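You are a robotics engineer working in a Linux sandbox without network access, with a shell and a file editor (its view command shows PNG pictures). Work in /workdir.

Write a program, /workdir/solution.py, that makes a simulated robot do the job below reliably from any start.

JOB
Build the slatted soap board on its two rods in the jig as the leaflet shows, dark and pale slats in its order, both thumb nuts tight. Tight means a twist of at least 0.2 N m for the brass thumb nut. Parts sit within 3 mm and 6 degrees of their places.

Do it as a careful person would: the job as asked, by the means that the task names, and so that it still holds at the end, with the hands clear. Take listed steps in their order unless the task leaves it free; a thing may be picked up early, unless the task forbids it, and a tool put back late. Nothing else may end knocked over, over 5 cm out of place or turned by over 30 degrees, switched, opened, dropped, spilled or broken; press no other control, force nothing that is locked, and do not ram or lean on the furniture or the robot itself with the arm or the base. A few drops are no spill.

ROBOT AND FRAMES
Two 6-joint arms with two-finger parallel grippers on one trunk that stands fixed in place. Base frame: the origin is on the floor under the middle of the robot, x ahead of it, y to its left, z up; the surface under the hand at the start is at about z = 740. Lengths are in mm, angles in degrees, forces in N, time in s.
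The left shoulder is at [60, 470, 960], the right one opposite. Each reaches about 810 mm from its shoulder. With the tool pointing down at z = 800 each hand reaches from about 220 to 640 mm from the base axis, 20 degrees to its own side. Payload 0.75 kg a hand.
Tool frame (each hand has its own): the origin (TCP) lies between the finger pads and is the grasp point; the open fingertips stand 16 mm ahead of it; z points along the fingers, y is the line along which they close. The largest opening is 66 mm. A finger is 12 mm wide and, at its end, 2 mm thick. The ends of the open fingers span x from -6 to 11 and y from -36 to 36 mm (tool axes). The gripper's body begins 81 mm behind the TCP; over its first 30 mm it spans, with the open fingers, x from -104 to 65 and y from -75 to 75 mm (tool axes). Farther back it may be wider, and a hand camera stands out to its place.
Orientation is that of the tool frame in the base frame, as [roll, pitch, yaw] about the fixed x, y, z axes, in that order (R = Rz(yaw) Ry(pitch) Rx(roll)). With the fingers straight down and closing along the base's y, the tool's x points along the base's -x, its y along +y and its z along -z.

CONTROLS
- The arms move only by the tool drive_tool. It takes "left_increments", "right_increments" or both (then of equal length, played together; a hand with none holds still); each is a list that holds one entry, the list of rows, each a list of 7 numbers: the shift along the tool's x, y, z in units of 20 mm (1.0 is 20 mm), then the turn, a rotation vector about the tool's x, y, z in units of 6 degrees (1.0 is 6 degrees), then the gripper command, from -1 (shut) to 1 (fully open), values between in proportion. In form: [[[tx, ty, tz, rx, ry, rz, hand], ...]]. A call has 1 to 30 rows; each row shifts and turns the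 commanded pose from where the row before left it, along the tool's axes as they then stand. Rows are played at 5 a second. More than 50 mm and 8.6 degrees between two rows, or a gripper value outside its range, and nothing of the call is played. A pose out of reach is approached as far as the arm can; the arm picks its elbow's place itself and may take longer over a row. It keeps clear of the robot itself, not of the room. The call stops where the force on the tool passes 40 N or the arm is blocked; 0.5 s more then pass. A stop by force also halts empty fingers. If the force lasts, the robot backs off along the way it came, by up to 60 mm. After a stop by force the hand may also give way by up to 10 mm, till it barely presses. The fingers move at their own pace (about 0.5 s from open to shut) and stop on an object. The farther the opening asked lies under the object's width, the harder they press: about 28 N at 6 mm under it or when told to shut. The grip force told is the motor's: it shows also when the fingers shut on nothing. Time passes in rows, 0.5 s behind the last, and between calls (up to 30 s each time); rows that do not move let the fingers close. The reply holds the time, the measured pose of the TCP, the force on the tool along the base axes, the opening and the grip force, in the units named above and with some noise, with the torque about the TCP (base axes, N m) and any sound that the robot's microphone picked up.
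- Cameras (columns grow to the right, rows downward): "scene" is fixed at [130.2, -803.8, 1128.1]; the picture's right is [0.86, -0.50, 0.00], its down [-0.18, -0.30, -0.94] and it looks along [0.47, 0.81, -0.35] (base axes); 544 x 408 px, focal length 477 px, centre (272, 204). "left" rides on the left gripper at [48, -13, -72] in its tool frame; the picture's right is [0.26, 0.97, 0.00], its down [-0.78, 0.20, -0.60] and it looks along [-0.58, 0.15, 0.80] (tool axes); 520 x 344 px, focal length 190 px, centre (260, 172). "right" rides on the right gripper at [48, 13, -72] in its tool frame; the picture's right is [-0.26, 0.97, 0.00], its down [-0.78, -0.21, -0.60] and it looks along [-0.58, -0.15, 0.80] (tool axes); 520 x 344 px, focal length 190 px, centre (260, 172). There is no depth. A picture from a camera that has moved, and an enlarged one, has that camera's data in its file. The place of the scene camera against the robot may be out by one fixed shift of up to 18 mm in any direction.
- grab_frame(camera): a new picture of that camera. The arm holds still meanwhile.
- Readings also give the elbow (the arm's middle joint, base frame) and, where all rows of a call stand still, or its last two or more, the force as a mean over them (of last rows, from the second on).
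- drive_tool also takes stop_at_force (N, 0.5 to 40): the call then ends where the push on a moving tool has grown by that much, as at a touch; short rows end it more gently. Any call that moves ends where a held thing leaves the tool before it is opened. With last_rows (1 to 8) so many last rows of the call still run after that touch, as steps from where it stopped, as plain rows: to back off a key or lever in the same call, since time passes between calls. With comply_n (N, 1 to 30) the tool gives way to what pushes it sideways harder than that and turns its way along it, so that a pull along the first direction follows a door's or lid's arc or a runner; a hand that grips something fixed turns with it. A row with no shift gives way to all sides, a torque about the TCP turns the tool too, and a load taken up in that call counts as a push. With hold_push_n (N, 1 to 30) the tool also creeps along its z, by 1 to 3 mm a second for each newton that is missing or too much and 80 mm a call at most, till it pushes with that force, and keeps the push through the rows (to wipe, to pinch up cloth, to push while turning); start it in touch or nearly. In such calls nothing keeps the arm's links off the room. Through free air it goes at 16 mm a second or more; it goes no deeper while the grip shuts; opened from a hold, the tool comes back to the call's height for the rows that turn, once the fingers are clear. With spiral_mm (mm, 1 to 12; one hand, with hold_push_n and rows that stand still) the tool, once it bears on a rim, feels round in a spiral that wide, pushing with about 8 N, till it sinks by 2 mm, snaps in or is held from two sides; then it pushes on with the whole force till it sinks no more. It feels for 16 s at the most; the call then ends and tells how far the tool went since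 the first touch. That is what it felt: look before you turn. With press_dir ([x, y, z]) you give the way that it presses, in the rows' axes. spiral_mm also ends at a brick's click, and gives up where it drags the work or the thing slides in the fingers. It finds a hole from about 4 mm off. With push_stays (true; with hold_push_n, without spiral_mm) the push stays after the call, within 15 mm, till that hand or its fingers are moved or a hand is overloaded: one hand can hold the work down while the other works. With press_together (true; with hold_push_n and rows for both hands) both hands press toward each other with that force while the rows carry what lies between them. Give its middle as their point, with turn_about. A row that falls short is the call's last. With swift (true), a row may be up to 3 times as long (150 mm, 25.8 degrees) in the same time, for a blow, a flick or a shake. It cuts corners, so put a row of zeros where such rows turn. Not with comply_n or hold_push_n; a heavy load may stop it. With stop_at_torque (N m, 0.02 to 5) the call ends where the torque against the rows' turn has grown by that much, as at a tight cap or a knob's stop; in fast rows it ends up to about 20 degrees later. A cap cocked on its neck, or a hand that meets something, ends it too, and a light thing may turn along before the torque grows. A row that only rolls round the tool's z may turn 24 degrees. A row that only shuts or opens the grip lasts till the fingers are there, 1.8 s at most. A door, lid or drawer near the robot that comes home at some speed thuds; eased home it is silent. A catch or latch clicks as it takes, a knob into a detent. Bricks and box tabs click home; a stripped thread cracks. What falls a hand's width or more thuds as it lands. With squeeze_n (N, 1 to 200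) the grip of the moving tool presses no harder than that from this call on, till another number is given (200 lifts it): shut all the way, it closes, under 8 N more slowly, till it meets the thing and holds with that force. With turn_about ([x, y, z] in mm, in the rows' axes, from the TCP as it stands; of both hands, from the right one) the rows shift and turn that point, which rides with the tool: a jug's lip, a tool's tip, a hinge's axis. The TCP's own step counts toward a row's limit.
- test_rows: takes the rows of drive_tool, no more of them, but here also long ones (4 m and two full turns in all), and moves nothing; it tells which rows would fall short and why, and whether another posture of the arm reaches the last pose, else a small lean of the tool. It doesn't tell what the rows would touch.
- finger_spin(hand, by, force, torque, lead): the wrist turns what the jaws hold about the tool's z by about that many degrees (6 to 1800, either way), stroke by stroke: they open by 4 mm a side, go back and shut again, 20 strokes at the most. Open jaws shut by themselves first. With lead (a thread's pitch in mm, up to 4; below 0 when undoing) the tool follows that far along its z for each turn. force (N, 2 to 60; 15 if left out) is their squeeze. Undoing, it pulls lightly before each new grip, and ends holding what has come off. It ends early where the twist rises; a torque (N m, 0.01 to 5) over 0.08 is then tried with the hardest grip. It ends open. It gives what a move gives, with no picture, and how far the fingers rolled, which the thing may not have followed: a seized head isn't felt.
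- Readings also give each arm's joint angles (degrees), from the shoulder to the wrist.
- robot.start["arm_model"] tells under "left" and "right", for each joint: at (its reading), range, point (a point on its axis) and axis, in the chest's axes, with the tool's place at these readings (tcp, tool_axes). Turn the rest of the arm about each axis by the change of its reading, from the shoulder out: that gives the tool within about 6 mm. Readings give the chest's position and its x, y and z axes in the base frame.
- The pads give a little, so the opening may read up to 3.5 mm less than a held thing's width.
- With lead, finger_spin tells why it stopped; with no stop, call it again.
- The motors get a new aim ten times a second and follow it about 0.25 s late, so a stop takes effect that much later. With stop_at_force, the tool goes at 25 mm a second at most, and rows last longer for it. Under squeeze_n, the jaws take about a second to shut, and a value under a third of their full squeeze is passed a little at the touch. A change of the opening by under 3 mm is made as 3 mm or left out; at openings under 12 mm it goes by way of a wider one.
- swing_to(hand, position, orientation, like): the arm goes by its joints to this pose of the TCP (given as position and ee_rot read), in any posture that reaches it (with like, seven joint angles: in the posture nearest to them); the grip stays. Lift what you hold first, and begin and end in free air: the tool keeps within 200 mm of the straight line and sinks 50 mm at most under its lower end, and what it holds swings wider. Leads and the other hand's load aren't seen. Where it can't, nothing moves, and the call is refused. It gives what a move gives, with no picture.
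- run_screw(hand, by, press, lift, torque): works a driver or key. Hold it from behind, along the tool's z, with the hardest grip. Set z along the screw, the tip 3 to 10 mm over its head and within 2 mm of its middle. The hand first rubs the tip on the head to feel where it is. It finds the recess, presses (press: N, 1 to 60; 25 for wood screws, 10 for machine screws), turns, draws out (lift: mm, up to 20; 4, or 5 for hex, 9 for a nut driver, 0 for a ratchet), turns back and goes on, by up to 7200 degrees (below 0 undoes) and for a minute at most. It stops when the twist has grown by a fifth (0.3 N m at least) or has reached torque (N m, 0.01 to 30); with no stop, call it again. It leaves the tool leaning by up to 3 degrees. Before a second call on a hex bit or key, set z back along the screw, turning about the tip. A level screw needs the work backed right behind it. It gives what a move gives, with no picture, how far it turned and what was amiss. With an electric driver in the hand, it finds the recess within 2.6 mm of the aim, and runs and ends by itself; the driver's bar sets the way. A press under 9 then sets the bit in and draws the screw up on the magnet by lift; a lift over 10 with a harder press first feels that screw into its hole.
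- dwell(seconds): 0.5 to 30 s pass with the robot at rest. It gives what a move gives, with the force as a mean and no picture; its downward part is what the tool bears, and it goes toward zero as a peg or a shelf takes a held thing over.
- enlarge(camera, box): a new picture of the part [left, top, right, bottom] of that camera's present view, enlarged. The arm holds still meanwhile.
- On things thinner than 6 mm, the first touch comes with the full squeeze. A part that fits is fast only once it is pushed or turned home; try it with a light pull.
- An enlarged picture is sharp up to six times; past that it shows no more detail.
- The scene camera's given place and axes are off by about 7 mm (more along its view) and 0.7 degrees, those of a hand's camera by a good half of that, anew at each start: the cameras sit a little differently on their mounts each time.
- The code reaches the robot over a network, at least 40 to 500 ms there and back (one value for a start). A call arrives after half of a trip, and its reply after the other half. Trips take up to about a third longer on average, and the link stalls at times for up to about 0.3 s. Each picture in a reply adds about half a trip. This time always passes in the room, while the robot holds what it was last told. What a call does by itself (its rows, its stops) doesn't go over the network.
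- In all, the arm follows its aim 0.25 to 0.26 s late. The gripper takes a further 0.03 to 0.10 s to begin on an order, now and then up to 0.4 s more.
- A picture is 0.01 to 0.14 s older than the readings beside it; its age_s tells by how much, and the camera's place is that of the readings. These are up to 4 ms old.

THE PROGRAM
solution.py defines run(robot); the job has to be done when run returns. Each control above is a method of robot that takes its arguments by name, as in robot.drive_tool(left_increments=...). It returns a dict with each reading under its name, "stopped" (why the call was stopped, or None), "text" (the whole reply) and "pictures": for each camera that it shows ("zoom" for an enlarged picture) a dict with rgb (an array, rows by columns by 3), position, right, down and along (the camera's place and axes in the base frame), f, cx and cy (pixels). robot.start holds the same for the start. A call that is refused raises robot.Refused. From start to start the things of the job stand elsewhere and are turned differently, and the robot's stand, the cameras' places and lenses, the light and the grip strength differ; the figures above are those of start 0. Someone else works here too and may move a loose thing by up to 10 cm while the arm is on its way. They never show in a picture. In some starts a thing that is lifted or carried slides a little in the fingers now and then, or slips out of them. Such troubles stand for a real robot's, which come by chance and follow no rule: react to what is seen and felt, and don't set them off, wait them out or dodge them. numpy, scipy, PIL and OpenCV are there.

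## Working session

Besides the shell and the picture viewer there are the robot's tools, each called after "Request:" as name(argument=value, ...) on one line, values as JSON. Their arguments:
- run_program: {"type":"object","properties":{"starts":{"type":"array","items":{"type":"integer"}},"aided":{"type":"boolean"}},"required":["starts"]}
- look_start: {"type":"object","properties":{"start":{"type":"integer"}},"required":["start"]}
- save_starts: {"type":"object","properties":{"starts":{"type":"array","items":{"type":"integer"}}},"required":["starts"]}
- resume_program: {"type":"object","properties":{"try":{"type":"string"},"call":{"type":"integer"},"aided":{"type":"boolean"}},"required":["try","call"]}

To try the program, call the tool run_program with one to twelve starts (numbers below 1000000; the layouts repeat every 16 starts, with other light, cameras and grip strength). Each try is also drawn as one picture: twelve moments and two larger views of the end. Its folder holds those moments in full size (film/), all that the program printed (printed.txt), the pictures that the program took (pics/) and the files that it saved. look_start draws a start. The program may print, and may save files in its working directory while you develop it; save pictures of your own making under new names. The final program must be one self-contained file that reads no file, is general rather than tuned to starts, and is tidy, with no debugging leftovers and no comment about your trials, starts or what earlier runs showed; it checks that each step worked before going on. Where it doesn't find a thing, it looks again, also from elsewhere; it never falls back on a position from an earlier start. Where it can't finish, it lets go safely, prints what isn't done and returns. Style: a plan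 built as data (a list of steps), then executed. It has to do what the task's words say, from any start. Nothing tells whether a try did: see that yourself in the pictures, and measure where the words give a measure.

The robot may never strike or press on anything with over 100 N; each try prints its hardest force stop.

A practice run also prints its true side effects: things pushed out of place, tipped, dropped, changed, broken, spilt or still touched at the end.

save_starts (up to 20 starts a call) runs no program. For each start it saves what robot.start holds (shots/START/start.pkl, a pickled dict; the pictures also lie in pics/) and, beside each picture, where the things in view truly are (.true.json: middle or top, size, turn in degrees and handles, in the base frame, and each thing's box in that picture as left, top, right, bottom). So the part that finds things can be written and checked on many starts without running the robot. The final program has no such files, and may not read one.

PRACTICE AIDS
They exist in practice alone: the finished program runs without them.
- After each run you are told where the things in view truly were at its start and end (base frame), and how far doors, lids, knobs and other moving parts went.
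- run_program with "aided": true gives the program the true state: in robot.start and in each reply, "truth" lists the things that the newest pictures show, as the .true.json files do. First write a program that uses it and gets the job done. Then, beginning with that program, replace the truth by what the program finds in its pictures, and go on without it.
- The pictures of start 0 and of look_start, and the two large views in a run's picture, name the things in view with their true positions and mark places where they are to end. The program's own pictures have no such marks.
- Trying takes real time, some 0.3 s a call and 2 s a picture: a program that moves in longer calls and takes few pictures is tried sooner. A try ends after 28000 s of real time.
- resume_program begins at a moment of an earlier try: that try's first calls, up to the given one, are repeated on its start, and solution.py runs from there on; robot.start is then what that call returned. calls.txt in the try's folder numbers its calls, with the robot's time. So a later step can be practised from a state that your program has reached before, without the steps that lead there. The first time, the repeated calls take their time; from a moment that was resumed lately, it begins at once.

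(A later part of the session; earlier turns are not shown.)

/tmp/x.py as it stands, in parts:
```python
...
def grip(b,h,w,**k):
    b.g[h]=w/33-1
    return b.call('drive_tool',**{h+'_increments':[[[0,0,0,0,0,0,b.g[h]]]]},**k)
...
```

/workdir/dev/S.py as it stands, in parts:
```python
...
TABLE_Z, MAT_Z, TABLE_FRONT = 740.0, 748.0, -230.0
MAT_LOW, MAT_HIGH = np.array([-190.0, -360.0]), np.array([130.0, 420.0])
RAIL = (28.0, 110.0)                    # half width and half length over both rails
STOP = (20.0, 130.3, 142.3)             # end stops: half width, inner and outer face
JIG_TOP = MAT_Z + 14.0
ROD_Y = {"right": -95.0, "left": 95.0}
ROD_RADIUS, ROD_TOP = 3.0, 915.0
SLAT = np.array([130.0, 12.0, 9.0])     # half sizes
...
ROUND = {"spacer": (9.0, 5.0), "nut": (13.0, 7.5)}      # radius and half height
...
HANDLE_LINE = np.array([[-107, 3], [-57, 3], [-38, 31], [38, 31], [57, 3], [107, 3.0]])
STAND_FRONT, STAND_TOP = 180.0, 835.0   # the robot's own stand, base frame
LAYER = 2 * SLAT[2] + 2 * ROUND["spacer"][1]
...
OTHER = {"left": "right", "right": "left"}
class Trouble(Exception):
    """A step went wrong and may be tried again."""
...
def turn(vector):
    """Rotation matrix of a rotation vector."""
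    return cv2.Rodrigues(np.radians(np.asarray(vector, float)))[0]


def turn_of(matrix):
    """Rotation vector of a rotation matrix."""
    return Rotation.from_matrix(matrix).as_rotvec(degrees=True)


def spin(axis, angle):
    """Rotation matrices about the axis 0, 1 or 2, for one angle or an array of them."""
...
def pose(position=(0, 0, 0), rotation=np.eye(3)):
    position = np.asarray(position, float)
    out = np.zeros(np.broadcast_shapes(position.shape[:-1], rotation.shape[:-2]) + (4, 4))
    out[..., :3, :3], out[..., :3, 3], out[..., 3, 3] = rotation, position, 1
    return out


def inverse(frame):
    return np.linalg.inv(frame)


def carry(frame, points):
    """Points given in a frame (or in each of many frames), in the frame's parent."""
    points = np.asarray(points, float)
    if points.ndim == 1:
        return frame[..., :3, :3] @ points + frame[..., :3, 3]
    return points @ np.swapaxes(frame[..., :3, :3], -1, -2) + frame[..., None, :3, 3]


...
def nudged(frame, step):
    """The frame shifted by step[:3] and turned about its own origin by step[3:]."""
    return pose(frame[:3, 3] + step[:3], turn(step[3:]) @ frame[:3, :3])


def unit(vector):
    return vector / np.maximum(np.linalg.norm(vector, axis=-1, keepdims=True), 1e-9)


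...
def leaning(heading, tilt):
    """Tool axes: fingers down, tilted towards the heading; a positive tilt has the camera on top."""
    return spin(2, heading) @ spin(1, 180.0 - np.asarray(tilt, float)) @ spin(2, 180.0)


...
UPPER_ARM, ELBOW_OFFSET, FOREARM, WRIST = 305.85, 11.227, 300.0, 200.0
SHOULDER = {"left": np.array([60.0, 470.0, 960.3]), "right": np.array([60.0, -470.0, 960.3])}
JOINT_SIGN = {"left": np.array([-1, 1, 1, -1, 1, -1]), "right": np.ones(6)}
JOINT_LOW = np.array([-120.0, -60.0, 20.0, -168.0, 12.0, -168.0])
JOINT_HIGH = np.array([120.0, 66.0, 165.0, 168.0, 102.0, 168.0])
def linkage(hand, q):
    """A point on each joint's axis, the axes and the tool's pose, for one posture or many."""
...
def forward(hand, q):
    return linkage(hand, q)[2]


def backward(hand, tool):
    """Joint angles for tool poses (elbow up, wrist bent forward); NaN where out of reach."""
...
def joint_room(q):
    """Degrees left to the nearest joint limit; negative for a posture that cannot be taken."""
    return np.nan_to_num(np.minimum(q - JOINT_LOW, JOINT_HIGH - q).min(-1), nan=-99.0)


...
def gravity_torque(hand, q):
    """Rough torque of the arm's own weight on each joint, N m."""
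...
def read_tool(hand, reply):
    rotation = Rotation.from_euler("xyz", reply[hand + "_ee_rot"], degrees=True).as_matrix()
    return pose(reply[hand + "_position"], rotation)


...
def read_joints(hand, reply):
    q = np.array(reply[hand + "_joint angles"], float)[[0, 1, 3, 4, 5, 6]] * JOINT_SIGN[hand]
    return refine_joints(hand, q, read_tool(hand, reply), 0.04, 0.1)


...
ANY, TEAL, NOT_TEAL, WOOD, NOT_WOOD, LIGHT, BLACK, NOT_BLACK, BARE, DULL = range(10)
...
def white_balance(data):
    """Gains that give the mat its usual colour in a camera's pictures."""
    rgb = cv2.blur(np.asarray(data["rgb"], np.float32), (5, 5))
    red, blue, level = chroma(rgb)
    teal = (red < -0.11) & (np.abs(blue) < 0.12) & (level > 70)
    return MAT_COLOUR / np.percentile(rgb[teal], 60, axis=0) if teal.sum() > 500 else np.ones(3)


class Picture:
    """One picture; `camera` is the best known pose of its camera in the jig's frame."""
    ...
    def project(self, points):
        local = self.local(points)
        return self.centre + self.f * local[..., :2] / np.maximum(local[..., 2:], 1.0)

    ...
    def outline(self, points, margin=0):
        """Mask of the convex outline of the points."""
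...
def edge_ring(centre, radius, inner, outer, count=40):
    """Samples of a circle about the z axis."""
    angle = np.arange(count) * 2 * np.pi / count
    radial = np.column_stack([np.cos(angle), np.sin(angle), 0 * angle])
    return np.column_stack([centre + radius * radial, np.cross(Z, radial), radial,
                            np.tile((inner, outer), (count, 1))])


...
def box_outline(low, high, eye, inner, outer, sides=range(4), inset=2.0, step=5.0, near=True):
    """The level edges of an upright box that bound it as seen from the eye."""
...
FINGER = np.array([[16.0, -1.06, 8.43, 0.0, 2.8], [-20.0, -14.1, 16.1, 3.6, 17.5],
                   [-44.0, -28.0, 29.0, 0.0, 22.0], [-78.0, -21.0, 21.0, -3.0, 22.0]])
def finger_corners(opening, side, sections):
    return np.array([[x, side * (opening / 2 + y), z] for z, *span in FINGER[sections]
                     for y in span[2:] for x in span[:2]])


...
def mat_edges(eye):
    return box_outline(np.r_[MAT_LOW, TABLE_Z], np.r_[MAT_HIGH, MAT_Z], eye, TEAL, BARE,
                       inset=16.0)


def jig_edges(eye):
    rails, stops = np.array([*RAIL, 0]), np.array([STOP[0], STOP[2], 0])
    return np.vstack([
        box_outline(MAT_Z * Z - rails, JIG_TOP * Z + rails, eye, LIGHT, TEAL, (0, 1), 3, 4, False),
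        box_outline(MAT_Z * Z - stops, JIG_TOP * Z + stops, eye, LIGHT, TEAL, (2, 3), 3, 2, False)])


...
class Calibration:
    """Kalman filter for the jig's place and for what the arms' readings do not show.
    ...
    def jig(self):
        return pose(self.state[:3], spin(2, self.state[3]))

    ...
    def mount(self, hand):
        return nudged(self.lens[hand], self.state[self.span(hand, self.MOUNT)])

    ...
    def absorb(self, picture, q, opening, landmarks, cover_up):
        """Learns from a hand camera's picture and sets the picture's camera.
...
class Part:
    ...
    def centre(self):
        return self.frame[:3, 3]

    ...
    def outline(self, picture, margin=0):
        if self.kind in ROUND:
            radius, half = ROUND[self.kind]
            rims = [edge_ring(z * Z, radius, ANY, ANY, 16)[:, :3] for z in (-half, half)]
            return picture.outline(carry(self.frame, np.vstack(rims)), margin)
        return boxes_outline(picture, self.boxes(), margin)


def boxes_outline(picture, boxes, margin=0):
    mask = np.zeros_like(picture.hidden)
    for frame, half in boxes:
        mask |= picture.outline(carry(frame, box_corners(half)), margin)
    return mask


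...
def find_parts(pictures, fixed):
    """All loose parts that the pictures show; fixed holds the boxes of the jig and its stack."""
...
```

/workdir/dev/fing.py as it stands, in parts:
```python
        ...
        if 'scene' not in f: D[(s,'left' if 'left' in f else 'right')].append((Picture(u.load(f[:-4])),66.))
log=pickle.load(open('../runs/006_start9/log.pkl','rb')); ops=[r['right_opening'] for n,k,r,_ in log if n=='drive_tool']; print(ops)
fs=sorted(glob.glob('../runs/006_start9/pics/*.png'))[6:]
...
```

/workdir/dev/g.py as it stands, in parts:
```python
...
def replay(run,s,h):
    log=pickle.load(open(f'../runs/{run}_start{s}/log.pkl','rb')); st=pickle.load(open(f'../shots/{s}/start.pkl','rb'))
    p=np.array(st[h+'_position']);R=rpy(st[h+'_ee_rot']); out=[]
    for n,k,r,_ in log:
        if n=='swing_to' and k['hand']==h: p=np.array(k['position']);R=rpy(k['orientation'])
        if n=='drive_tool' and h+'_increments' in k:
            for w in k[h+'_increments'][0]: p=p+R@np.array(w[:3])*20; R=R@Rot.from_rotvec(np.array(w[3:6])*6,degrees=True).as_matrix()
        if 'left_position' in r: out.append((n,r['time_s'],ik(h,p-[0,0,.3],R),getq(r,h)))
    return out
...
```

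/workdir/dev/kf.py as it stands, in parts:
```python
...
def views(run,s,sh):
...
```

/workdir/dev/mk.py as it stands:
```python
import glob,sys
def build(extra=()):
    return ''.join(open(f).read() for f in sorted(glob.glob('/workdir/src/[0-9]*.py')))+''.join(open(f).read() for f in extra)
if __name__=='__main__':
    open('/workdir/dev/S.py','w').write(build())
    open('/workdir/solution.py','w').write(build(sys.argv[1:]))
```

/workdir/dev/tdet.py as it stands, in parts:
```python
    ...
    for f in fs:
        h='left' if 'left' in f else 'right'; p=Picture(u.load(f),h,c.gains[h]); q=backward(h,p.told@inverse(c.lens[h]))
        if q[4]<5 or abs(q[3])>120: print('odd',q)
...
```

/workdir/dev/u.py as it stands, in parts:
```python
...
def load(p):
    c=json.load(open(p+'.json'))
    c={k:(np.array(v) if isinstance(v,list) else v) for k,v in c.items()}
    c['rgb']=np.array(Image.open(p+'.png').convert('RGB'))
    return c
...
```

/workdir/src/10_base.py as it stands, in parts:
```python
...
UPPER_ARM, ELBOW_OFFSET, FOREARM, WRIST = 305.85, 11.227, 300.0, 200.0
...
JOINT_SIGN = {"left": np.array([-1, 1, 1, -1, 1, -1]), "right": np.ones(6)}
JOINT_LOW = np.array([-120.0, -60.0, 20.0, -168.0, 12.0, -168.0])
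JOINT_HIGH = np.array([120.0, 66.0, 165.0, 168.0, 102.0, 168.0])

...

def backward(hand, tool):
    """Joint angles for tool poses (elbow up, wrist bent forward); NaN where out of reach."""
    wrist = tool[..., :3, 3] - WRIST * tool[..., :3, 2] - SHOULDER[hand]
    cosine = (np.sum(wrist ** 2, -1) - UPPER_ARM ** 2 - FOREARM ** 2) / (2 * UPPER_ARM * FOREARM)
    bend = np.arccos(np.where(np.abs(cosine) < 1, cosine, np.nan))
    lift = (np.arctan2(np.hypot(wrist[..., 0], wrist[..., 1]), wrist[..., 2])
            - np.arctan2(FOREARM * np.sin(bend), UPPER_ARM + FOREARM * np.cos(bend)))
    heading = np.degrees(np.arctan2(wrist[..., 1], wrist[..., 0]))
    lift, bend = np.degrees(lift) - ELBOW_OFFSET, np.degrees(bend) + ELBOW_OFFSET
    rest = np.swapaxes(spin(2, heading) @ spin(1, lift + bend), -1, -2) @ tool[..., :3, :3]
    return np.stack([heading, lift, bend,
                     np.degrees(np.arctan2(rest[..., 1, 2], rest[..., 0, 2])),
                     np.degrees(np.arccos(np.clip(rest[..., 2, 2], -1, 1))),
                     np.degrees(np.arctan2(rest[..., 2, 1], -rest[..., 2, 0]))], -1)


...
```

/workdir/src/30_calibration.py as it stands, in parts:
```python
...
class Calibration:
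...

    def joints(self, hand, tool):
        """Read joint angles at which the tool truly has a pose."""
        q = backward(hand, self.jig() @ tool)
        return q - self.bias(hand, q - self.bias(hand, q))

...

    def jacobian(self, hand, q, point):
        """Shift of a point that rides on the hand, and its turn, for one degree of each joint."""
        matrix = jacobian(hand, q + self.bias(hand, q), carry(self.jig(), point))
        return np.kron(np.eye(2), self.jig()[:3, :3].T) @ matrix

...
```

```bash
cd /workdir/src; cat > 50_arm.py <<'EOF'


# ---------------------------------------------------------------------------------------------
# Moving an arm

OPEN = 66.0
PINCH = np.array([3.7, 0.0, 16.0])      # between the middles of the fingertips, tool frame


def row_between(a, b, opening):
    """The row of drive_tool that leads from one tool pose to another."""
    step = inverse(a) @ b
    return [*map(float, np.r_[step[:3, 3] / 20, turn_of(step[:3, :3]) / 6]),
            float(np.clip(opening / 33 - 1, -1, 1))]


class Arm:
    """One arm.  Its joints stick within a band about their command, which every move allows for."""

    SAG = np.array([0.0, 0.135, 0.2, 0.0, 0.0, 0.0])        # degrees for each N m
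    FRICTION = np.array([0.2, 0.7, 0.45, 0.5, 0.3, 0.45])   # half of the band

    def __init__(self, cell, hand):
        self.cell, self.hand, self.calibration = cell, hand, cell.calibration
        self.q, self.opening, self.asked_opening = np.zeros(6), OPEN, OPEN
        self.command = None         # the commanded joint angles, where known
        self.load, self.grip = None, None       # the held part and its pose in the tool's frame
        self.band = np.column_stack([np.zeros(6), self.FRICTION])
        self.band_cover = np.tile(np.diag([0.2, 0.15]) ** 2, (6, 1, 1))

    def read(self, reply):
        self.q, self.opening = read_joints(self.hand, reply), reply[self.hand + "_opening"]
        if self.load:
            self.load.frame = self.tool() @ self.grip

    def tool(self, q=None):
        return self.calibration.tool(self.hand, self.q if q is None else q)

    def joints(self, tool):
        return self.calibration.joints(self.hand, tool)

    def aim(self, q, way=0.0):
        """The command that brings the joints to q when they move in the given senses."""
        return (q - self.SAG * gravity_torque(self.hand, q) - self.band[:, 0]
                + self.band[:, 1] * way)

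    def learn_band(self, goal, way):
        """Corrects the band of each joint that has just moved by how far it missed its goal."""
        self.band_cover[:, 0, 0] += 0.05 ** 2
        for j in np.flatnonzero(way):
            slope, cover = np.array([1.0, -way[j]]), self.band_cover[j]
            gain = cover @ slope / (slope @ cover @ slope + 0.1 ** 2)
            self.band[j] += gain * np.clip(self.q[j] - goal[j], -1.0, 1.0)
            self.band_cover[j] = cover - np.outer(gain, slope @ cover)

    def take_command(self):
        """Sets the command anew, to where the arm stands."""
        command = self.aim(self.q)
        tool = forward(self.hand, command)
        angles = Rotation.from_matrix(tool[:3, :3]).as_euler("xyz", degrees=True)
        self.cell.call("swing_to", hand=self.hand, position=tool[:3, 3].tolist(),
                       orientation=angles.tolist(),
                       like=np.insert(command * JOINT_SIGN[self.hand], 2, 0.0).tolist())
        self.command = command

    def play(self, commands, openings=None, **options):
        """Plays joint commands, one a row; returns why the robot stopped, if it did."""
        rows, limit = [], np.array([2.4, 1.4]) * (3 if options.get("swift") else 1)
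        for k, command in enumerate(commands):
            if openings is not None:
                self.asked_opening = openings[k]
            for parts in range(1, 200):
                tools = forward(self.hand, np.linspace(self.command, command, parts + 1))
                new = [row_between(a, b, self.asked_opening) for a, b in zip(tools, tools[1:])]
                if np.all(np.linalg.norm(np.reshape(np.array(new)[:, :6], (-1, 2, 3)), axis=2) < limit):
                    break
            rows, self.command = rows + new, command
        for first in range(0, len(rows), 30):
            reply = self.cell.call("drive_tool", **options,
                                   **{self.hand + "_increments": [rows[first:first + 30]]})
            if reply["stopped"]:
                self.command = None
                return reply["stopped"]
        return None

    def paced(self, path, pace):
        """Postures along a path, one a row, at up to pace mm a row and slower at both ends."""
        tools = forward(self.hand, path)
        turns = np.linalg.norm(turn_of(np.swapaxes(tools[:-1, :3, :3], 1, 2) @ tools[1:, :3, :3]), axis=1)
        steps = np.max([np.linalg.norm(np.diff(tools[:, :3, 3], axis=0), axis=1), 5.5 * turns,
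                        3.0 * np.abs(np.diff(path, axis=0)).max(1)], axis=0)
        along = np.r_[0, np.cumsum(steps + 1e-6)]
        count = int(np.ceil(along[-1] / pace + (0.9 if along[-1] > pace / 2 else 0)))
        speed = np.minimum(np.minimum(np.arange(count), np.arange(count)[::-1]) + 1.0, 2.0)
        stations = np.cumsum(speed) / speed.sum() * along[-1]
        return np.column_stack([np.interp(stations, along, joint) for joint in path.T])

    def follow(self, path, pace=40.0, opening=None, free=True, rest=2, **options):
        """Moves through postures and comes to rest; free tells that nothing is in the way."""
        if self.command is None:
            self.take_command()
        postures = self.paced(np.vstack([self.q, path]), pace)
        turning, way, commands = self.q, np.zeros(6), []
        for q in postures:
            way = np.where(np.abs(q - turning) > 0.04, np.sign(q - turning), way)
            turning = np.where((np.abs(q - turning) > 0.04) | (way * (q - turning) > 0), q, turning)
            commands.append(self.aim(q, way))
        if opening is not None:
            self.asked_opening = opening
        stopped = self.play(commands + commands[-1:] * rest + [self.aim(postures[-1])], **options)
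        if free and not stopped:
            self.learn_band(postures[-1], way)
        return stopped

    def line(self, goal, start=None):
        """Postures on the straight way to a tool pose."""
        start = self.tool() if start is None else start
        step = np.r_[goal[:3, 3] - start[:3, 3], turn_of(goal[:3, :3] @ start[:3, :3].T)]
        count = int(np.linalg.norm(step[:3]) / 6 + np.linalg.norm(step[3:]) / 3) + 1
        path = self.joints(np.array([nudged(start, step * (k + 1) / count) for k in range(count)]))
        if joint_room(path).min() < -6:
            raise Trouble(f"the {self.hand} arm does not reach that far")
        return path

    def set_jaws(self, opening, **options):
        """Opens or shuts the fingers with the arm at rest."""
        if self.command is None:
            self.take_command()
        self.play([self.aim(self.q)], [opening], **options)


# ---------------------------------------------------------------------------------------------
# Keeping clear


def beads(a, b, radius, step):
    """Spheres in a row, each as a centre and a radius."""
    count = int(np.linalg.norm(np.subtract(b, a)) / step) + 2
    return np.column_stack([np.linspace(a, b, count), np.full(count, radius)])


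def hand_spheres(hand, opening):
    """Spheres that stand for the gripper, in the tool's frame, with a little air about its body."""
    camera = [57.0, 15.0 if hand == "right" else -15.0, -85.0]
    rows = [beads([x, -63, -89], [x, 63, -89], 17, 14) for x in (-9, 9)]
    rows += [beads([-22, 0, -98], [22, 0, -98], 15, 14), beads([-8, 0, -120], [-8, 0, -200], 34, 20),
             beads([25, 0, -92], camera, 7, 8), [[*camera, 14.0]]]
    rows += [beads([-70, y, -128], [-99, y, -112], 19, 14) for y in (-8, 8)]
    for side in (-1, 1):
        for k in range(len(FINGER) - 1):
            upper, lower = finger_corners(opening, side, [k, k + 1]).reshape(2, 4, 3)
            rows += [beads(a, b, 1.5 * k, 5 + 4 * k) for a, b in zip(upper, lower)]
            rows += [beads(upper[2:].mean(0), lower[2:].mean(0), 1.5 * k, 5 + 4 * k)]
    return np.vstack(rows)


def part_spheres(part):
    """Spheres that stand for a held part, in its own frame."""
    if part.kind == "slat":
        return np.vstack([beads([-122, y, 0], [122, y, 0], 9, 9) for y in (-3.5, 3.5)])
    if part.kind == "handle":
        return np.vstack([beads([a[0], y, a[1] - 1], [b[0], y, b[1] - 1], 2, 6) for y in (-7, 7)
                          for a, b in zip(HANDLE_LINE, HANDLE_LINE[1:])])
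    radius, half = ROUND[part.kind]
    return np.column_stack([edge_ring(0 * Z, radius - half, ANY, ANY, 8)[:, :3], np.full(8, half)])


def upright_box(low, high):
    return pose((np.array(low, float) + high) / 2), (np.array(high, float) - low) / 2


def distances(points, radii, boxes):
    """For each set of spheres, the least distance to any of the boxes."""
    least = np.full(points.shape[0], 60.0)
    low, high = points.min((0, 1)) - radii.max() - 60, points.max((0, 1)) + radii.max() + 60
    for frame, half in boxes:
        extent = np.abs(frame[:3, :3]) @ half
        if np.all(frame[:3, 3] + extent > low) and np.all(frame[:3, 3] - extent < high):
            beyond = np.abs((points - frame[:3, 3]) @ frame[:3, :3]) - half
            outside = np.maximum(beyond, 0)
            gap = np.sqrt(np.einsum("ijk,ijk->ij", outside, outside)) + np.minimum(beyond.max(-1), 0)
            least = np.minimum(least, (gap - radii).min(1))
    return least


def strain(hand, q):
    """How awkward postures are: near a joint's limit, a straight wrist or a stretched elbow."""
    room = np.minimum(q - JOINT_LOW, JOINT_HIGH - q)
    return np.nan_to_num(np.sum(np.maximum(1 - room / [15, 10, 22, 25, 14, 20], 0) ** 2
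                                * [1, 1, 3, 1, 2, 1], -1), nan=99.0)
EOF
cat > 60_cell.py <<'EOF'


# ---------------------------------------------------------------------------------------------
# The workplace

SURVEY = {"right": [(-40, -260), (-205, -250), (-190, -30), (5, -20)],
          "left": [(-30, 300), (-200, 310), (-90, 440)]}
SURVEY_HEIGHT = 1040.0
PARKING = {"right": (-60.0, -400.0, 980.0), "left": (-60.0, 380.0, 980.0)}


class Cell:
    """The robot and all that is known of its workplace."""

    def __init__(self, robot):
        self.robot, self.calibration = robot, Calibration(robot.start)
        self.arms = {hand: Arm(self, hand) for hand in SHOULDER}
        self.loose, self.stack, self.views = [], [], {}
        for hand in ("right", "left"):
            self.arms[hand].read(robot.start)
            self.interpret(hand, robot.start["pictures"][hand])

    def call(self, name, **arguments):
        try:
            reply = getattr(self.robot, name)(**arguments)
        except self.robot.Refused as refusal:
            raise Trouble(f"{name} was refused: {refusal}") from refusal
        if "left_position" in reply:
            self.reply = reply
            for arm in self.arms.values():
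                arm.read(reply)
        return reply

    # --- What is where

    def rod_boxes(self):
        return [upright_box([-ROD_RADIUS, y - ROD_RADIUS, MAT_Z], [ROD_RADIUS, y + ROD_RADIUS, ROD_TOP])
                for y in ROD_Y.values()]

    def jig_boxes(self):
        return [upright_box([-RAIL[0], -RAIL[1], MAT_Z], [*RAIL, JIG_TOP]),
                upright_box([-STOP[0], -STOP[2], MAT_Z], [STOP[0], STOP[2], JIG_TOP]),
                upright_box([-SLAT[1], -SLAT[0], MAT_Z], [SLAT[1], SLAT[0], MAT_Z + 2 * SLAT[2]])]

    def stack_boxes(self):
        return [box for part in self.stack for box in part.boxes()]

    def room_boxes(self):
        """The table, the mat, the leaflet and the robot's own stand."""
        stand, half = upright_box([-300, -700, 0], [STAND_FRONT, 700, STAND_TOP])
        return [upright_box([TABLE_FRONT, -900, 680], [700, 900, TABLE_Z]),
                upright_box([*MAT_LOW, 700], [*MAT_HIGH, MAT_Z]),
                (pose([LEAFLET_FRONT, 0, TABLE_Z], spin(1, 12)) @ pose([60, 10, 160]),
                 np.array([60.0, 250.0, 160.0])),
                (inverse(self.calibration.jig()) @ stand, half)]

    def arm_boxes(self, arm):
        """Boxes about an arm's hand, forearm and load."""
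        tool, opening = arm.tool(), arm.opening / 2 + 22
        points = carry(inverse(self.calibration.jig()), linkage(arm.hand, arm.q)[0])
        along = unit(points[3] - points[2])
        across = unit(np.cross(along, Z))
        boxes = [(pose(points[2:4].mean(0), np.column_stack([along, across, np.cross(along, across)])),
                  np.array([FOREARM / 2 + 30, 38, 38]))]
        for low, high in (([-28, -opening, -78], [29, opening, 16]), ([-25, -77, -104], [70, 77, -72]),
                          ([-116, -30, -200], [35, 30, -95])):
            frame, half = upright_box(low, high)
            boxes.append((tool @ frame, half))
        return boxes + (arm.load.boxes() if arm.load else [])

    def obstacles(self, arm, skip=(), rods=True):
        parts = [part for part in self.loose + self.stack if part not in skip]
        other = [(frame, half + 12) for frame, half in self.arm_boxes(self.arms[OTHER[arm.hand]])]
        return (self.room_boxes() + self.jig_boxes() + (self.rod_boxes() if rods else []) + other
                + [box for part in parts for box in part.boxes()])

    def clearance(self, arm, q, opening, boxes, load=False):
        """Least distance of the arm in each posture, with or without its load, from the boxes."""
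        tools, spheres = arm.tool(q), hand_spheres(arm.hand, opening)
        if load and arm.load:
            held = part_spheres(arm.load)
            spheres = np.vstack([spheres, np.column_stack([carry(arm.grip, held[:, :3]), held[:, 3]])])
        joints = carry(inverse(self.calibration.jig()), linkage(arm.hand, q)[0])
        forearm = np.linspace(joints[:, 2], joints[:, 3], 8, axis=1)
        return distances(np.hstack([carry(tools, spheres[:, :3]), forearm]),
                         np.r_[spheres[:, 3], np.full(8, 38.0)], boxes)

    # --- Looking

    def landmarks(self, eye):
        slats = [MAT_Z] + [part.centre[2] - SLAT[2] for part in self.stack if part.kind == "slat"]
        low = np.array([-SLAT[1], -SLAT[0], MAT_Z])
        base = box_outline(low, -low * [1, 1, 0] + (MAT_Z + 2 * SLAT[2]) * Z, eye, WOOD, NOT_WOOD,
                           (0, 1), 3, 4, False)
        return [(mat_edges(eye), np.inf), (jig_edges(eye), 16.0)] + [(base, 20.0)] * (len(slats) == 1)

    def cover_up(self, picture):
        """Mask of what may stand before the landmarks."""
        arm = self.arms[picture.hand]
        boxes = self.arm_boxes(self.arms[OTHER[arm.hand]]) + self.rod_boxes()
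        mask = boxes_outline(picture, boxes, 2)
        for part in self.loose + self.stack + [arm.load] * bool(arm.load):
            mask |= part.outline(picture, 3)
        return mask

    def interpret(self, hand, data):
        arm, picture = self.arms[hand], Picture(data, hand, self.calibration.gains[hand])
        self.calibration.absorb(picture, arm.q, arm.opening, self.landmarks, self.cover_up)
        arm.q = picture.q
        if arm.load:
            arm.load.frame = arm.tool() @ arm.grip
        picture.hidden |= boxes_outline(picture, self.arm_boxes(self.arms[OTHER[hand]])[:4])
        return picture

    def look(self, hand, at=None, zoom=3.0):
        """A picture from a hand's camera, enlarged about a point if one is given."""
        if at is None:
            return self.interpret(hand, self.call("grab_frame", camera=hand)["pictures"][hand])
        whole = Picture(self.robot.start["pictures"][hand])
        whole.camera = self.arms[hand].tool() @ self.calibration.mount(hand)
        size = np.round(whole.size / zoom)
        corner = np.clip(np.round(whole.project(at) - size / 2), 0, whole.size - size)
        box = [int(value) for value in (*corner, *(corner + size))]
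        return self.interpret(hand, self.call("enlarge", camera=hand, box=box)["pictures"]["zoom"])

    # --- Getting about

    def choose(self, arm, tools, cost, opening, boxes, air, load=False):
        """Index of the cheapest row of tool poses that the arm can take with enough air, or None."""
        tools = tools if tools.ndim == 4 else tools[:, None]
        q = arm.joints(tools)
        cost = (cost + strain(arm.hand, q).max(1)
                + np.nan_to_num(np.abs(q[:, 0] - arm.q).max(-1)) / 400)
        order = [k for k in np.argsort(cost) if joint_room(q[k]).min() > 0]
        for first in range(0, min(len(order), 1200), 40):
            batch = order[first:first + 40]
            gaps = self.clearance(arm, q[batch].reshape(-1, 6), opening, boxes, load)
            clear = np.all(gaps.reshape(len(batch), -1) > air, axis=1)
            if clear.any():
                return batch[clear.argmax()]
        return None

    def travel(self, arm, goal, opening=None, lead=(), pace=40.0):
        """Takes the arm to a posture, after the lead, over all that stands in the way."""
        start = lead[-1] if len(lead) else arm.q
        boxes, wide = self.obstacles(arm), max(arm.opening, opening or 0)
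        count = int(np.abs(goal - start).max() / 2.5) + 8
        share = np.linspace(0, 1, count)[:, None]
        ends = self.clearance(arm, np.array([start, goal]), wide, boxes, True)
        needed = np.minimum(np.interp(share[:, 0], [0, 0.12, 0.88, 1], [ends[0] - 1, 14, 14, ends[1] - 1]), 14)
        best = (-np.inf, None)
        for lift, ramp in ((0, 0.3), (5, 0.3), (10, 0.3), (16, 0.25), (24, 0.25), (34, 0.25), (45, 0.3)):
            ahead = np.clip((share - ramp / 2) / (1 - ramp), 0, 1) if lift else share
            path = start + (goal - start) * ahead
            high = np.clip(np.minimum(share, 1 - share) / ramp, 0, 1)[:, 0]
            top = min(start[1], goal[1]) - lift + 8
            path[:, 1] += high * (np.clip(path[:, 1] - lift, JOINT_LOW[1], max(top, JOINT_LOW[1]))
                                  - path[:, 1]) * bool(lift)
            spare = np.min(self.clearance(arm, path, wide, boxes, True) - needed)
            best = max(best, (spare, path), key=lambda option: option[0])
            if spare >= 0:
                break
        if best[0] < -8:
            raise Trouble(f"no free way for the {arm.hand} arm")
        stopped = arm.follow(np.vstack([*lead, best[1]]), pace, opening)
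        if stopped:
            raise Trouble(f"the {arm.hand} arm was stopped: {stopped}")

    def hover(self, arm, point, heading, opening=None):
        """Puts the fingertips at about a point, with the camera looking down."""
        options = np.array([(heading + aside, tilt, rise) for aside in range(-75, 76, 15)
                            for tilt in (20, 28, 36, 44) for rise in (0, 30)])
        tools = pose(point + options[:, 2:] * Z, leaning(options[:, 0], options[:, 1])) @ pose(-PINCH)
        cost = ((options[:, 0] - heading) / 40) ** 2 + ((options[:, 1] - 36) / 14) ** 2 + options[:, 2] / 30
        best = self.choose(arm, tools, cost, OPEN, self.obstacles(arm), 12.0, True)
        if best is None:
            raise Trouble(f"the {arm.hand} arm cannot hover there")
        self.travel(arm, arm.joints(tools[best]), opening)

    def park(self, hand):
        if np.linalg.norm(self.arms[hand].tool()[:2, 3] - PARKING[hand][:2]) > 60:
            self.hover(self.arms[hand], np.array(PARKING[hand]), 40 if hand == "right" else -40)

    def survey(self, hands=("left", "right")):
        """Looks over the mat with the given hands and lists the loose parts anew."""
        for hand in hands:
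            self.park(OTHER[hand])
            self.views[hand] = []
            for x, y in SURVEY[hand]:
                self.hover(self.arms[hand], np.array([x, y, SURVEY_HEIGHT - 98]), 0, OPEN)
                self.views[hand].append(self.look(hand))
        pictures = [picture for views in self.views.values() for picture in views]
        self.loose = find_parts(pictures, self.jig_boxes() + self.rod_boxes() + self.stack_boxes())
EOF
sed -i 's/^STAND_FRONT, STAND_TOP/LEAFLET_FRONT = 158.0                   # it leans back from no nearer than this\nSTAND_FRONT, STAND_TOP/' 10_base.py
cd ../dev; cat > logrobot.py <<'EOF'


import pickle, time, traceback
np.set_printoptions(precision=2, suppress=True, linewidth=170)
class Logged:
    def __init__(s, robot):
        s.r=robot; s.start=robot.start; s.Refused=robot.Refused; s.log=[]; s.n=0; s.t=0; s.truth=None; s.notes=[]
    def __getattr__(s, name):
        def f(**k):
            s.n+=1
            r=getattr(s.r,name)(**k); s.t=r.get('time_s',s.t); s.truth=r.get('truth',s.truth)
            s.log.append((name,k,{a:b for a,b in r.items() if a not in('pictures',)}))
            return r
        return f
    def save(s): pickle.dump((s.log,s.notes),open('log.pkl','wb'))
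BAND=[]
_lb=Arm.learn_band
def _learn(self,goal,way):
    BAND.append((self.hand,goal.copy(),way.copy(),self.q.copy(),self.aim(goal,way),self.load.kind if self.load else None)); _lb(self,goal,way)
Arm.learn_band=_learn
PICS=[]
_it=Cell.interpret
def _interp(self,hand,data):
    p=_it(self,hand,data); a=self.arms[hand]
    PICS.append(dict(n=self.robot.n,hand=hand,camera=p.camera.copy(),tool=p.tool.copy(),q=p.q.copy(),opening=a.opening,counts=p.counts,state=self.calibration.state.copy(),load=(a.load.kind,a.grip.copy()) if a.load else None,gains=self.calibration.gains[hand]))
    return p
Cell.interpret=_interp
def guarded(job):
    def run(robot):
        R=Logged(robot)
        try: job(R)
        except Exception: print(traceback.format_exc()[-900:])
        R.save(); pickle.dump((BAND,PICS),open('band.pkl','wb')); print('end t',R.t,'calls',R.n)
    return run
EOF
cat > fake.py <<'EOF'
"""kinematic stand-in robot for dry runs: no physics, pictures are blank"""
import numpy as np,pickle
from S import *
class Fake:
    class Refused(Exception): pass
    def __init__(s,n):
        s.start=pickle.load(open(f'/workdir/shots/{n}/start.pkl','rb')); s.q={h:read_joints(h,s.start) for h in SHOULDER}; s.cmd={h:forward(h,s.q[h]) for h in s.q}; s.op={h:66. for h in s.q}; s.t=0
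        s.lens={h:inverse(s.cmd[h])@Picture(s.start['pictures'][h]).told for h in s.q}; s.block=None
    def reply(s):
        r={'stopped':None,'time_s':round(s.t,1),'text':''}
        for h,q in s.q.items():
            T=forward(h,q); r[h+'_position']=T[:3,3]; r[h+'_ee_rot']=Rotation.from_matrix(T[:3,:3]).as_euler('xyz',degrees=True); r[h+'_opening']=s.op[h]; r[h+'_joint angles']=np.insert(q*JOINT_SIGN[h],2,0)
        return r
    def step(s,h):
        c=backward(h,s.cmd[h]); assert np.isfinite(c).all(),'unreachable'
        mid=c+Arm.SAG*gravity_torque(h,c); s.q[h]=np.clip(s.q[h],mid-Arm.FRICTION,mid+Arm.FRICTION)
    def swing_to(s,hand,position,orientation,like):
        s.cmd[hand]=pose(position,Rotation.from_euler('xyz',orientation,degrees=True).as_matrix()); s.step(hand); s.t+=1.5; return s.reply()
    def drive_tool(s,**k):
        for h in s.q:
            for r in k.get(h+'_increments',[[]])[0]:
                r=np.array(r); s.cmd[h]=s.cmd[h]@pose(r[:3]*20,turn(r[3:6]*6)); s.step(h); s.t+=.2; s.op[h]=(r[6]+1)*33
        s.t+=.8; return s.reply()
    def grab_frame(s,camera):
        C=forward(camera,s.q[camera])@s.lens[camera]; d=dict(s.start['pictures'][camera]); s.t+=.5
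        d.update(rgb=np.full_like(d['rgb'],128),position=C[:3,3],right=C[:3,0],down=C[:3,1],along=C[:3,2]); return {'pictures':{camera:d,'zoom':d},'stopped':None}
    def enlarge(s,camera,box): return s.grab_frame(camera)
EOF
python3 mk.py; cat > t1.py <<'EOF'
from fake import *
import time
np.set_printoptions(precision=0,suppress=True,linewidth=170)
for n in (0,4,8,10):
    R=Fake(n); t=time.time(); c=Cell(R)
    lk=c.look
    def look(h): print(' ',h,c.arms[h].q,c.arms[h].tool()[:3,3],round(R.t,1)); return lk(h)
    c.look=look; c.survey(); print(n,R.t,time.time()-t)
EOF
python3 t1.py
```

```text
  left [-42.  14.  99.  35.  41. 119.] [-42. 300. 953.] 15.2
  left [-63.  -5. 125.  43.  49.  93.] [-212.  310.  953.] 18.3
  left [-28.  -8. 128.  32.  29. 129.] [-102.  440.  953.] 21.4
  right [  21.   -1.  121.  -27.   28. -144.] [ -52. -260.  953.] 35.3
  right [  44.  -28.  146.  -39.   40. -116.] [-217. -250.  953.] 38.4
  right [ 68.   8. 109. -43.  54. -95.] [-202.  -30.  953.] 41.7
  right [  47.   29.   76.  -34.   52. -123.] [ -7. -20. 953.] 44.8
0 45.30000000000005 3.9028453826904297
  left [-48.  15.  99.  31.  50. 108.] [-42. 300. 953.] 15.0
  left [-71.  -1. 120.  36.  59.  84.] [-212.  310.  953.] 18.1
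  left [-39. -10. 130.  33.  39. 112.] [-102.  440.  953.] 21.2
  right [  1. -10. 131.  32.  32. 122.] [ -51. -266.  953.] 26.1
  right [ 50. -37. 152. -42.  57. -99.] [-217. -247.  953.] 37.8
  right [ 71.  -2. 122. -44.  56. -90.] [-202.  -30.  953.] 41.1
  right [  46.   17.   95.  -37.   47. -118.] [ -7. -20. 953.] 44.2
4 44.700000000000045 3.7268593311309814
  left [-38.  22.  89.  32.  44. 124.] [-42. 300. 953.] 15.4
  left [-55.   0. 120.  42.  45.  98.] [-212.  310.  953.] 18.5
  left [-24.   1. 119.  29.  30. 134.] [-102.  440.  953.] 21.6
  right [  16.    8.  109.  -18.   30. -150.] [ -52. -260.  953.] 35.5
  right [  32.  -19.  139.  -33.   34. -124.] [-217. -250.  953.] 38.6
  right [  59.   12.  103.  -38.   53. -101.] [-202.  -30.  953.] 41.9
  right [  41.   37.   62.  -26.   56. -129.] [ -7. -20. 953.] 45.0
8 45.50000000000005 3.5044922828674316
  left [-35.  -2. 122.  39.  35. 119.] [-42. 300. 953.] 15.6
  left [-64. -27. 145.  45.  52.  92.] [-212.  310.  953.] 18.7
  left [-19. -21. 140.  39.  35. 120.] [-102.  437.  953.] 21.8
  right [  40.    0.  119.  -36.   38. -111.] [ -52. -260.  953.] 44.9
  right [ 69. -16. 136. -41.  55. -83.] [-217. -250.  953.] 48.0
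  right [ 77.  22.  88. -37.  67. -84.] [-202.  -30.  953.] 51.3
  right [  56.   40.   58.  -32.   65. -110.] [ -7. -20. 953.] 54.4
10 54.900000000000155 2.9303536415100098
```

```bash
cd /workdir/src; python3 - <<'EOF'
import pickle
st=pickle.load(open('../shots/0/start.pkl','rb'))
for h in ('left','right'):
    m=st['arm_model'][h]; print([j['range'] for j in (m['joints'] if isinstance(m,dict) and 'joints' in m else m)] if 1 else m)
s=open('10_base.py').read()
a=s.index('def backward'); b=s.index('def jacobian')
s=s[:a]+'''def backward(hand, tool, near):
    """Joint angles for tool poses, with the wrist bent the way that is nearer to a posture.

    They are NaN where a pose is out of reach.
    """
    wrist = tool[..., :3, 3] - WRIST * tool[..., :3, 2] - SHOULDER[hand]
    cosine = (np.sum(wrist ** 2, -1) - UPPER_ARM ** 2 - FOREARM ** 2) / (2 * UPPER_ARM * FOREARM)
    bend = np.arccos(np.where(np.abs(cosine) < 1, cosine, np.nan))
    lift = (np.arctan2(np.hypot(wrist[..., 0], wrist[..., 1]), wrist[..., 2])
            - np.arctan2(FOREARM * np.sin(bend), UPPER_ARM + FOREARM * np.cos(bend)))
    heading = np.degrees(np.arctan2(wrist[..., 1], wrist[..., 0]))
    lift, bend = np.degrees(lift) - ELBOW_OFFSET, np.degrees(bend) + ELBOW_OFFSET
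    rest = np.swapaxes(spin(2, heading) @ spin(1, lift + bend), -1, -2) @ tool[..., :3, :3]
    one, other = (np.stack([
        heading, lift, bend, np.degrees(np.arctan2(way * rest[..., 1, 2], way * rest[..., 0, 2])),
        way * np.degrees(np.arccos(np.clip(rest[..., 2, 2], -1, 1))),
        np.degrees(np.arctan2(way * rest[..., 2, 1], -way * rest[..., 2, 0]))], -1) for way in (1, -1))
    far = [np.abs(q - near)[..., 3:].max(-1) + 12 * np.maximum(np.abs(q[..., [3, 5]]).max(-1) - 155, 0)
           for q in (one, other)]
    return np.where((far[0] <= far[1])[..., None], one, other)


def joint_rooms(q):
    """Degrees left to each joint's limit, and to a wrist that is too straight to steer."""
    room = np.minimum(q - JOINT_LOW, JOINT_HIGH - q)
    room[..., 4] = np.minimum(room[..., 4], np.abs(q[..., 4]) - 12)
    return np.nan_to_num(room, nan=-99.0)


'''+s[b:]
s=s.replace("-168.0, 12.0, -168.0]","-168.0, -98.0, -168.0]").replace("168.0, 102.0, 168.0]","168.0, 98.0, 168.0]")
open('10_base.py','w').write(s)
s=open('30_calibration.py').read()
s=s.replace('''    def joints(self, hand, tool):''','''    def joints(self, hand, tool, near):''').replace("backward(hand, self.jig() @ tool)","backward(hand, self.jig() @ tool, near)")
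open('30_calibration.py','w').write(s)
s=open('50_arm.py').read()
s=s.replace('''    def joints(self, tool):
        return self.calibration.joints(self.hand, tool)''','''    def joints(self, tool, near=None):
        return self.calibration.joints(self.hand, tool, self.q if near is None else near)''')
s=s.replace('''        start = self.tool() if start is None else start
        step = np.r_[goal[:3, 3] - start[:3, 3], turn_of(goal[:3, :3] @ start[:3, :3].T)]
''','''        near = self.q if start is None else start
        start = self.tool(near)
        step = np.r_[goal[:3, 3] - start[:3, 3], turn_of(goal[:3, :3] @ start[:3, :3].T)]
''').replace('''"""Postures on the straight way to a tool pose."""''','''"""Postures on the straight way to a tool pose, from a posture or from the present one."""''')
s=s.replace('''        path = self.joints(np.array([nudged(start, step * (k + 1) / count) for k in range(count)]))
        if joint_room(path).min() < -6:''','''        tools = np.array([nudged(start, step * (k + 1) / count) for k in range(count)])
        path = self.joints(tools, near)
        if joint_rooms(path).min() < -7 or np.abs(np.diff([near, *path], axis=0)).max() > 25:''')
s=s.replace('''    room = np.minimum(q - JOINT_LOW, JOINT_HIGH - q)
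    return np.nan_to_num(np.sum(np.maximum(1 - room / [15, 10, 22, 25, 14, 20], 0) ** 2
                                * [1, 1, 3, 1, 2, 1], -1), nan=99.0)''','''    tight = np.maximum(1 - joint_rooms(q) / [15, 10, 22, 25, 18, 20], 0)
    return tight ** 2 @ [1, 1, 3, 1, 2, 1]''').replace("def strain(hand, q):","def strain(q):")
open('50_arm.py','w').write(s)
s=open('60_cell.py').read()
s=s.replace("strain(arm.hand, q)","strain(q)").replace("joint_room(q[k])","joint_rooms(q[k])").replace(".max(-1)) / 400",".max(-1)) / 150").replace('40 if hand == "right" else -40)','0)')
s=s.replace('''        q = arm.joints(tools)
        cost =''','''        q = arm.joints(tools, arm.joints(tools[:, :1]))
        cost =''')
open('60_cell.py','w').write(s)
EOF
cd ../dev; sed -i "s/c=backward(h,s.cmd\[h\])/c=backward(h,s.cmd[h],s.q[h])/" fake.py; sed -i "s/q=backward(h,p.told@inverse(c.lens\[h\]))/q=backward(h,p.told@inverse(c.lens[h]),np.array([0,0,0,0,90,0.]))/" tdet.py; python3 mk.py; python3 t1.py
```

```text
Traceback (most recent call last):
  File "<stdin>", line 4, in <module>
TypeError: string indices must be integers, not 'str'
Traceback (most recent call last):
  File "/workdir/dev/t1.py", line 8, in <module>
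    c.look=look; c.survey(); print(n,R.t,time.time()-t)
                 ~~~~~~~~^^
  File "/workdir/dev/S.py", line 1237, in survey
    self.park(OTHER[hand])
    ~~~~~~~~~^^^^^^^^^^^^^
  File "/workdir/dev/S.py", line 1232, in park
    self.hover(self.arms[hand], np.array(PARKING[hand]), 40 if hand == "right" else -40)
    ~~~~~~~~~~^^^^^^^^^^^^^^^^^^^^^^^^^^^^^^^^^^^^^^^^^^^^^^^^^^^^^^^^^^^^^^^^^^^^^^^^^^
  File "/workdir/dev/S.py", line 1228, in hover
    self.travel(arm, arm.joints(tools[best]), opening)
    ~~~~~~~~~~~^^^^^^^^^^^^^^^^^^^^^^^^^^^^^^^^^^^^^^^
  File "/workdir/dev/S.py", line 1215, in travel
    stopped = arm.follow(np.vstack([*lead, best[1]]), pace, opening)
  File "/workdir/dev/S.py", line 961, in follow
    self.take_command()
    ~~~~~~~~~~~~~~~~~^^
  File "/workdir/dev/S.py", line 921, in take_command
    self.cell.call("swing_to", hand=self.hand, position=tool[:3, 3].tolist(),
    ~~~~~~~~~~~~~~^^^^^^^^^^^^^^^^^^^^^^^^^^^^^^^^^^^^^^^^^^^^^^^^^^^^^^^^^^^
  File "/workdir/dev/S.py", line 1075, in call
    reply = getattr(self.robot, name)(**arguments)
  File "/workdir/dev/fake.py", line 18, in swing_to
    s.cmd[hand]=pose(position,Rotation.from_euler('xyz',orientation,degrees=True).as_matrix()); s.step(hand); s.t+=1.5; return s.reply()
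                                                                                                ~~~~~~^^^^^^
  File "/workdir/dev/fake.py", line 15, in step
    c=backward(h,s.cmd[h],s.q[h]); assert np.isfinite(c).all(),'unreachable'
TypeError: backward() takes 2 positional arguments but 3 were given
```

```bash
cd /workdir/src; cat > ../dev/ed.py <<'EOF'
import glob
def _f(k): return glob.glob(f'/workdir/src/{k}*.py')[0]
def rep(k,*pairs):
    p=_f(k); s=open(p).read()
    for a,b in zip(pairs[::2],pairs[1::2]):
        if a not in s: print('NOT FOUND in',k,':',a[:70]); continue
        s=s.replace(a,b)
    open(p,'w').write(s)
def between(k,a,b,new):
    p=_f(k); s=open(p).read(); i=s.index(a); j=s.index(b,i+1) if b else len(s)
    open(p,'w').write(s[:i]+new+s[j:])
EOF
cd ../dev; python3 - <<'EOF'
from ed import *
between(10,'def backward','def jacobian','''def backward(hand, tool, near):
    """Joint angles for tool poses, with the wrist bent the way that is nearer to a posture.

    They are NaN where a pose is out of reach.
    """
    wrist = tool[..., :3, 3] - WRIST * tool[..., :3, 2] - SHOULDER[hand]
    cosine = (np.sum(wrist ** 2, -1) - UPPER_ARM ** 2 - FOREARM ** 2) / (2 * UPPER_ARM * FOREARM)
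    bend = np.arccos(np.where(np.abs(cosine) < 1, cosine, np.nan))
    lift = (np.arctan2(np.hypot(wrist[..., 0], wrist[..., 1]), wrist[..., 2])
            - np.arctan2(FOREARM * np.sin(bend), UPPER_ARM + FOREARM * np.cos(bend)))
    heading = np.degrees(np.arctan2(wrist[..., 1], wrist[..., 0]))
    lift, bend = np.degrees(lift) - ELBOW_OFFSET, np.degrees(bend) + ELBOW_OFFSET
    rest = np.swapaxes(spin(2, heading) @ spin(1, lift + bend), -1, -2) @ tool[..., :3, :3]
    one, other = (np.stack([
        heading, lift, bend, np.degrees(np.arctan2(way * rest[..., 1, 2], way * rest[..., 0, 2])),
        way * np.degrees(np.arccos(np.clip(rest[..., 2, 2], -1, 1))),
        np.degrees(np.arctan2(way * rest[..., 2, 1], -way * rest[..., 2, 0]))], -1) for way in (1, -1))
    far = [np.abs(q - near)[..., 3:].max(-1) + 12 * np.maximum(np.abs(q[..., [3, 5]]).max(-1) - 155, 0)
           for q in (one, other)]
    return np.where((far[0] <= far[1])[..., None], one, other)


def joint_rooms(q):
    """Degrees left to each joint's limit, and to a wrist that is too straight to steer."""
    room = np.minimum(q - JOINT_LOW, JOINT_HIGH - q)
    room[..., 4] = np.minimum(room[..., 4], np.abs(q[..., 4]) - 12)
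    return np.nan_to_num(room, nan=-99.0)


''')
rep(10,"-168.0, 12.0, -168.0]","-168.0, -98.0, -168.0]","168.0, 102.0, 168.0]","168.0, 98.0, 168.0]")
rep(30,"def joints(self, hand, tool):","def joints(self, hand, tool, near):","backward(hand, self.jig() @ tool)","backward(hand, self.jig() @ tool, near)")
rep(50,'''    def joints(self, tool):
        return self.calibration.joints(self.hand, tool)''','''    def joints(self, tool, near=None):
        return self.calibration.joints(self.hand, tool, self.q if near is None else near)''',
'''        start = self.tool() if start is None else start
''','''        near = self.q if start is None else start
        start = self.tool(near)
''','"""Postures on the straight way to a tool pose."""','"""Postures on the straight way to a tool pose, from a posture or from the present one."""',
'''        path = self.joints(np.array([nudged(start, step * (k + 1) / count) for k in range(count)]))
        if joint_room(path).min() < -6:''','''        tools = np.array([nudged(start, step * (k + 1) / count) for k in range(count)])
        path = self.joints(tools, near)
        if joint_rooms(path).min() < -7 or np.abs(np.diff([near, *path], axis=0)).max() > 25:''',
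'''    room = np.minimum(q - JOINT_LOW, JOINT_HIGH - q)
    return np.nan_to_num(np.sum(np.maximum(1 - room / [15, 10, 22, 25, 14, 20], 0) ** 2
                                * [1, 1, 3, 1, 2, 1], -1), nan=99.0)''','''    tight = np.maximum(1 - joint_rooms(q) / [15, 10, 22, 25, 18, 20], 0)
    return tight ** 2 @ [1, 1, 3, 1, 2, 1]''',"def strain(hand, q):","def strain(q):")
rep(60,"strain(arm.hand, q)","strain(q)","joint_room(q[k])","joint_rooms(q[k])",".max(-1)) / 400",".max(-1)) / 150",'40 if hand == "right" else -40)','0)',
'''        q = arm.joints(tools)
        cost =''','''        q = arm.joints(tools, arm.joints(tools[:, :1]))
        cost =''')
import pickle
print(str(pickle.load(open('../shots/0/start.pkl','rb'))['arm_model']['left'])[:900])
EOF
python3 mk.py; python3 t1.py
```

```text
{'at': [55.97, 34.93, 0.0, 56.27, 0.11, 89.83, 55.67], 'range': [[-175.0, 175.0], [-104.0, 70.0], [0.0, 0.0], [2.0, 178.0], [-175.0, 175.0], [-105.0, 126.0], [-175.0, 175.0]], 'point': [[60.0, 470.0, -48.0], [60.0, 470.0, 0.0], [60.0, 470.0, 0.0], [183.5, 287.2, 211.8], [295.4, 121.5, 207.7], [351.3, 38.6, 205.6], [350.1, 40.1, 100.8]], 'axis': [[0.0, 0.0, -1.0], [0.8287, 0.5597, 0.0], [0.0, 0.0, 0.0], [0.8287, 0.5597, 0.0], [-0.5595, 0.8285, 0.021], [0.8287, 0.5597, -0.0019], [0.0117, -0.0139, 0.9998]], 'slides': [False, False, False, False, False, False, False], 'tcp': [349.1, 41.4, 5.8], 'tool_axes': [[-0.9999, 0.0043, 0.0109], [0.0044, 0.9999, 0.0138], [-0.0109, 0.0139, -0.9998]]}
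  left [ -42.   14.   99. -145.  -45.  -61.] [-42. 300. 953.] 17.4
  left [ -63.   -5.  125. -137.  -52.  -87.] [-212.  310.  953.] 20.5
  left [ -28.   -8.  128. -148.  -33.  -51.] [-102.  440.  953.] 23.6
  right [  9.  -1. 121.  25.  28. 135.] [ -51. -266.  953.] 28.5
  right [ 44. -28. 146. 141. -42.  64.] [-217. -250.  953.] 32.6
  right [ 68.   8. 109. 137. -56.  85.] [-202.  -30.  953.] 35.9
  right [ 47.  29.  76. 146. -54.  57.] [ -7. -20. 953.] 39.0
0 39.5 3.8735177516937256
  left [ -48.   15.   99. -149.  -46.  -72.] [-42. 300. 953.] 17.6
  left [ -71.   -1.  120. -144.  -55.  -96.] [-212.  310.  953.] 20.7
  left [ -39.  -10.  130. -147.  -36.  -68.] [-102.  440.  953.] 23.8
  right [  1. -10. 131.  32.  32. 122.] [ -51. -266.  953.] 28.7
  right [ 50. -37. 152. 138. -56.  81.] [-217. -247.  953.] 33.0
  right [ 71.  -2. 122. 136. -55.  90.] [-202.  -30.  953.] 36.3
  right [ 46.  17.  95. 143. -46.  62.] [ -7. -20. 953.] 39.4
4 39.9 4.330121278762817
  left [ -38.   22.   89. -148.  -45.  -56.] [-42. 300. 953.] 17.6
  left [ -55.    0.  120. -138.  -47.  -82.] [-212.  310.  953.] 20.7
  left [ -29.    4.  115. -141.  -42.  -70.] [-102.  437.  953.] 23.8
  right [  6.   8. 109.  28.  33. 137.] [ -51. -266.  953.] 28.7
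  right [ 14. -21. 141.  22.  28. 148.] [-216. -256.  953.] 31.8
  right [ 59.  12. 103. 142. -52.  79.] [-202.  -30.  953.] 36.1
  right [ 41.  37.  62. 154. -55.  51.] [ -7. -20. 953.] 39.2
8 39.70000000000002 4.095046043395996
  left [ -35.   -2.  122. -141.  -35.  -61.] [-42. 300. 953.] 17.2
  left [ -64.  -27.  145. -135.  -52.  -88.] [-212.  310.  953.] 20.3
  left [ -19.  -21.  140. -141.  -35.  -60.] [-102.  437.  953.] 23.4
  right [ 40.   0. 119. 144. -38.  69.] [ -52. -260.  953.] 29.7
  right [ 69. -16. 136. 139. -55.  97.] [-217. -250.  953.] 32.8
  right [ 77.  22.  88. 143. -67.  96.] [-202.  -30.  953.] 36.1
  right [ 56.  40.  58. 148. -64.  70.] [ -7. -20. 953.] 39.2
10 39.699999999999996 3.937042713165283
```

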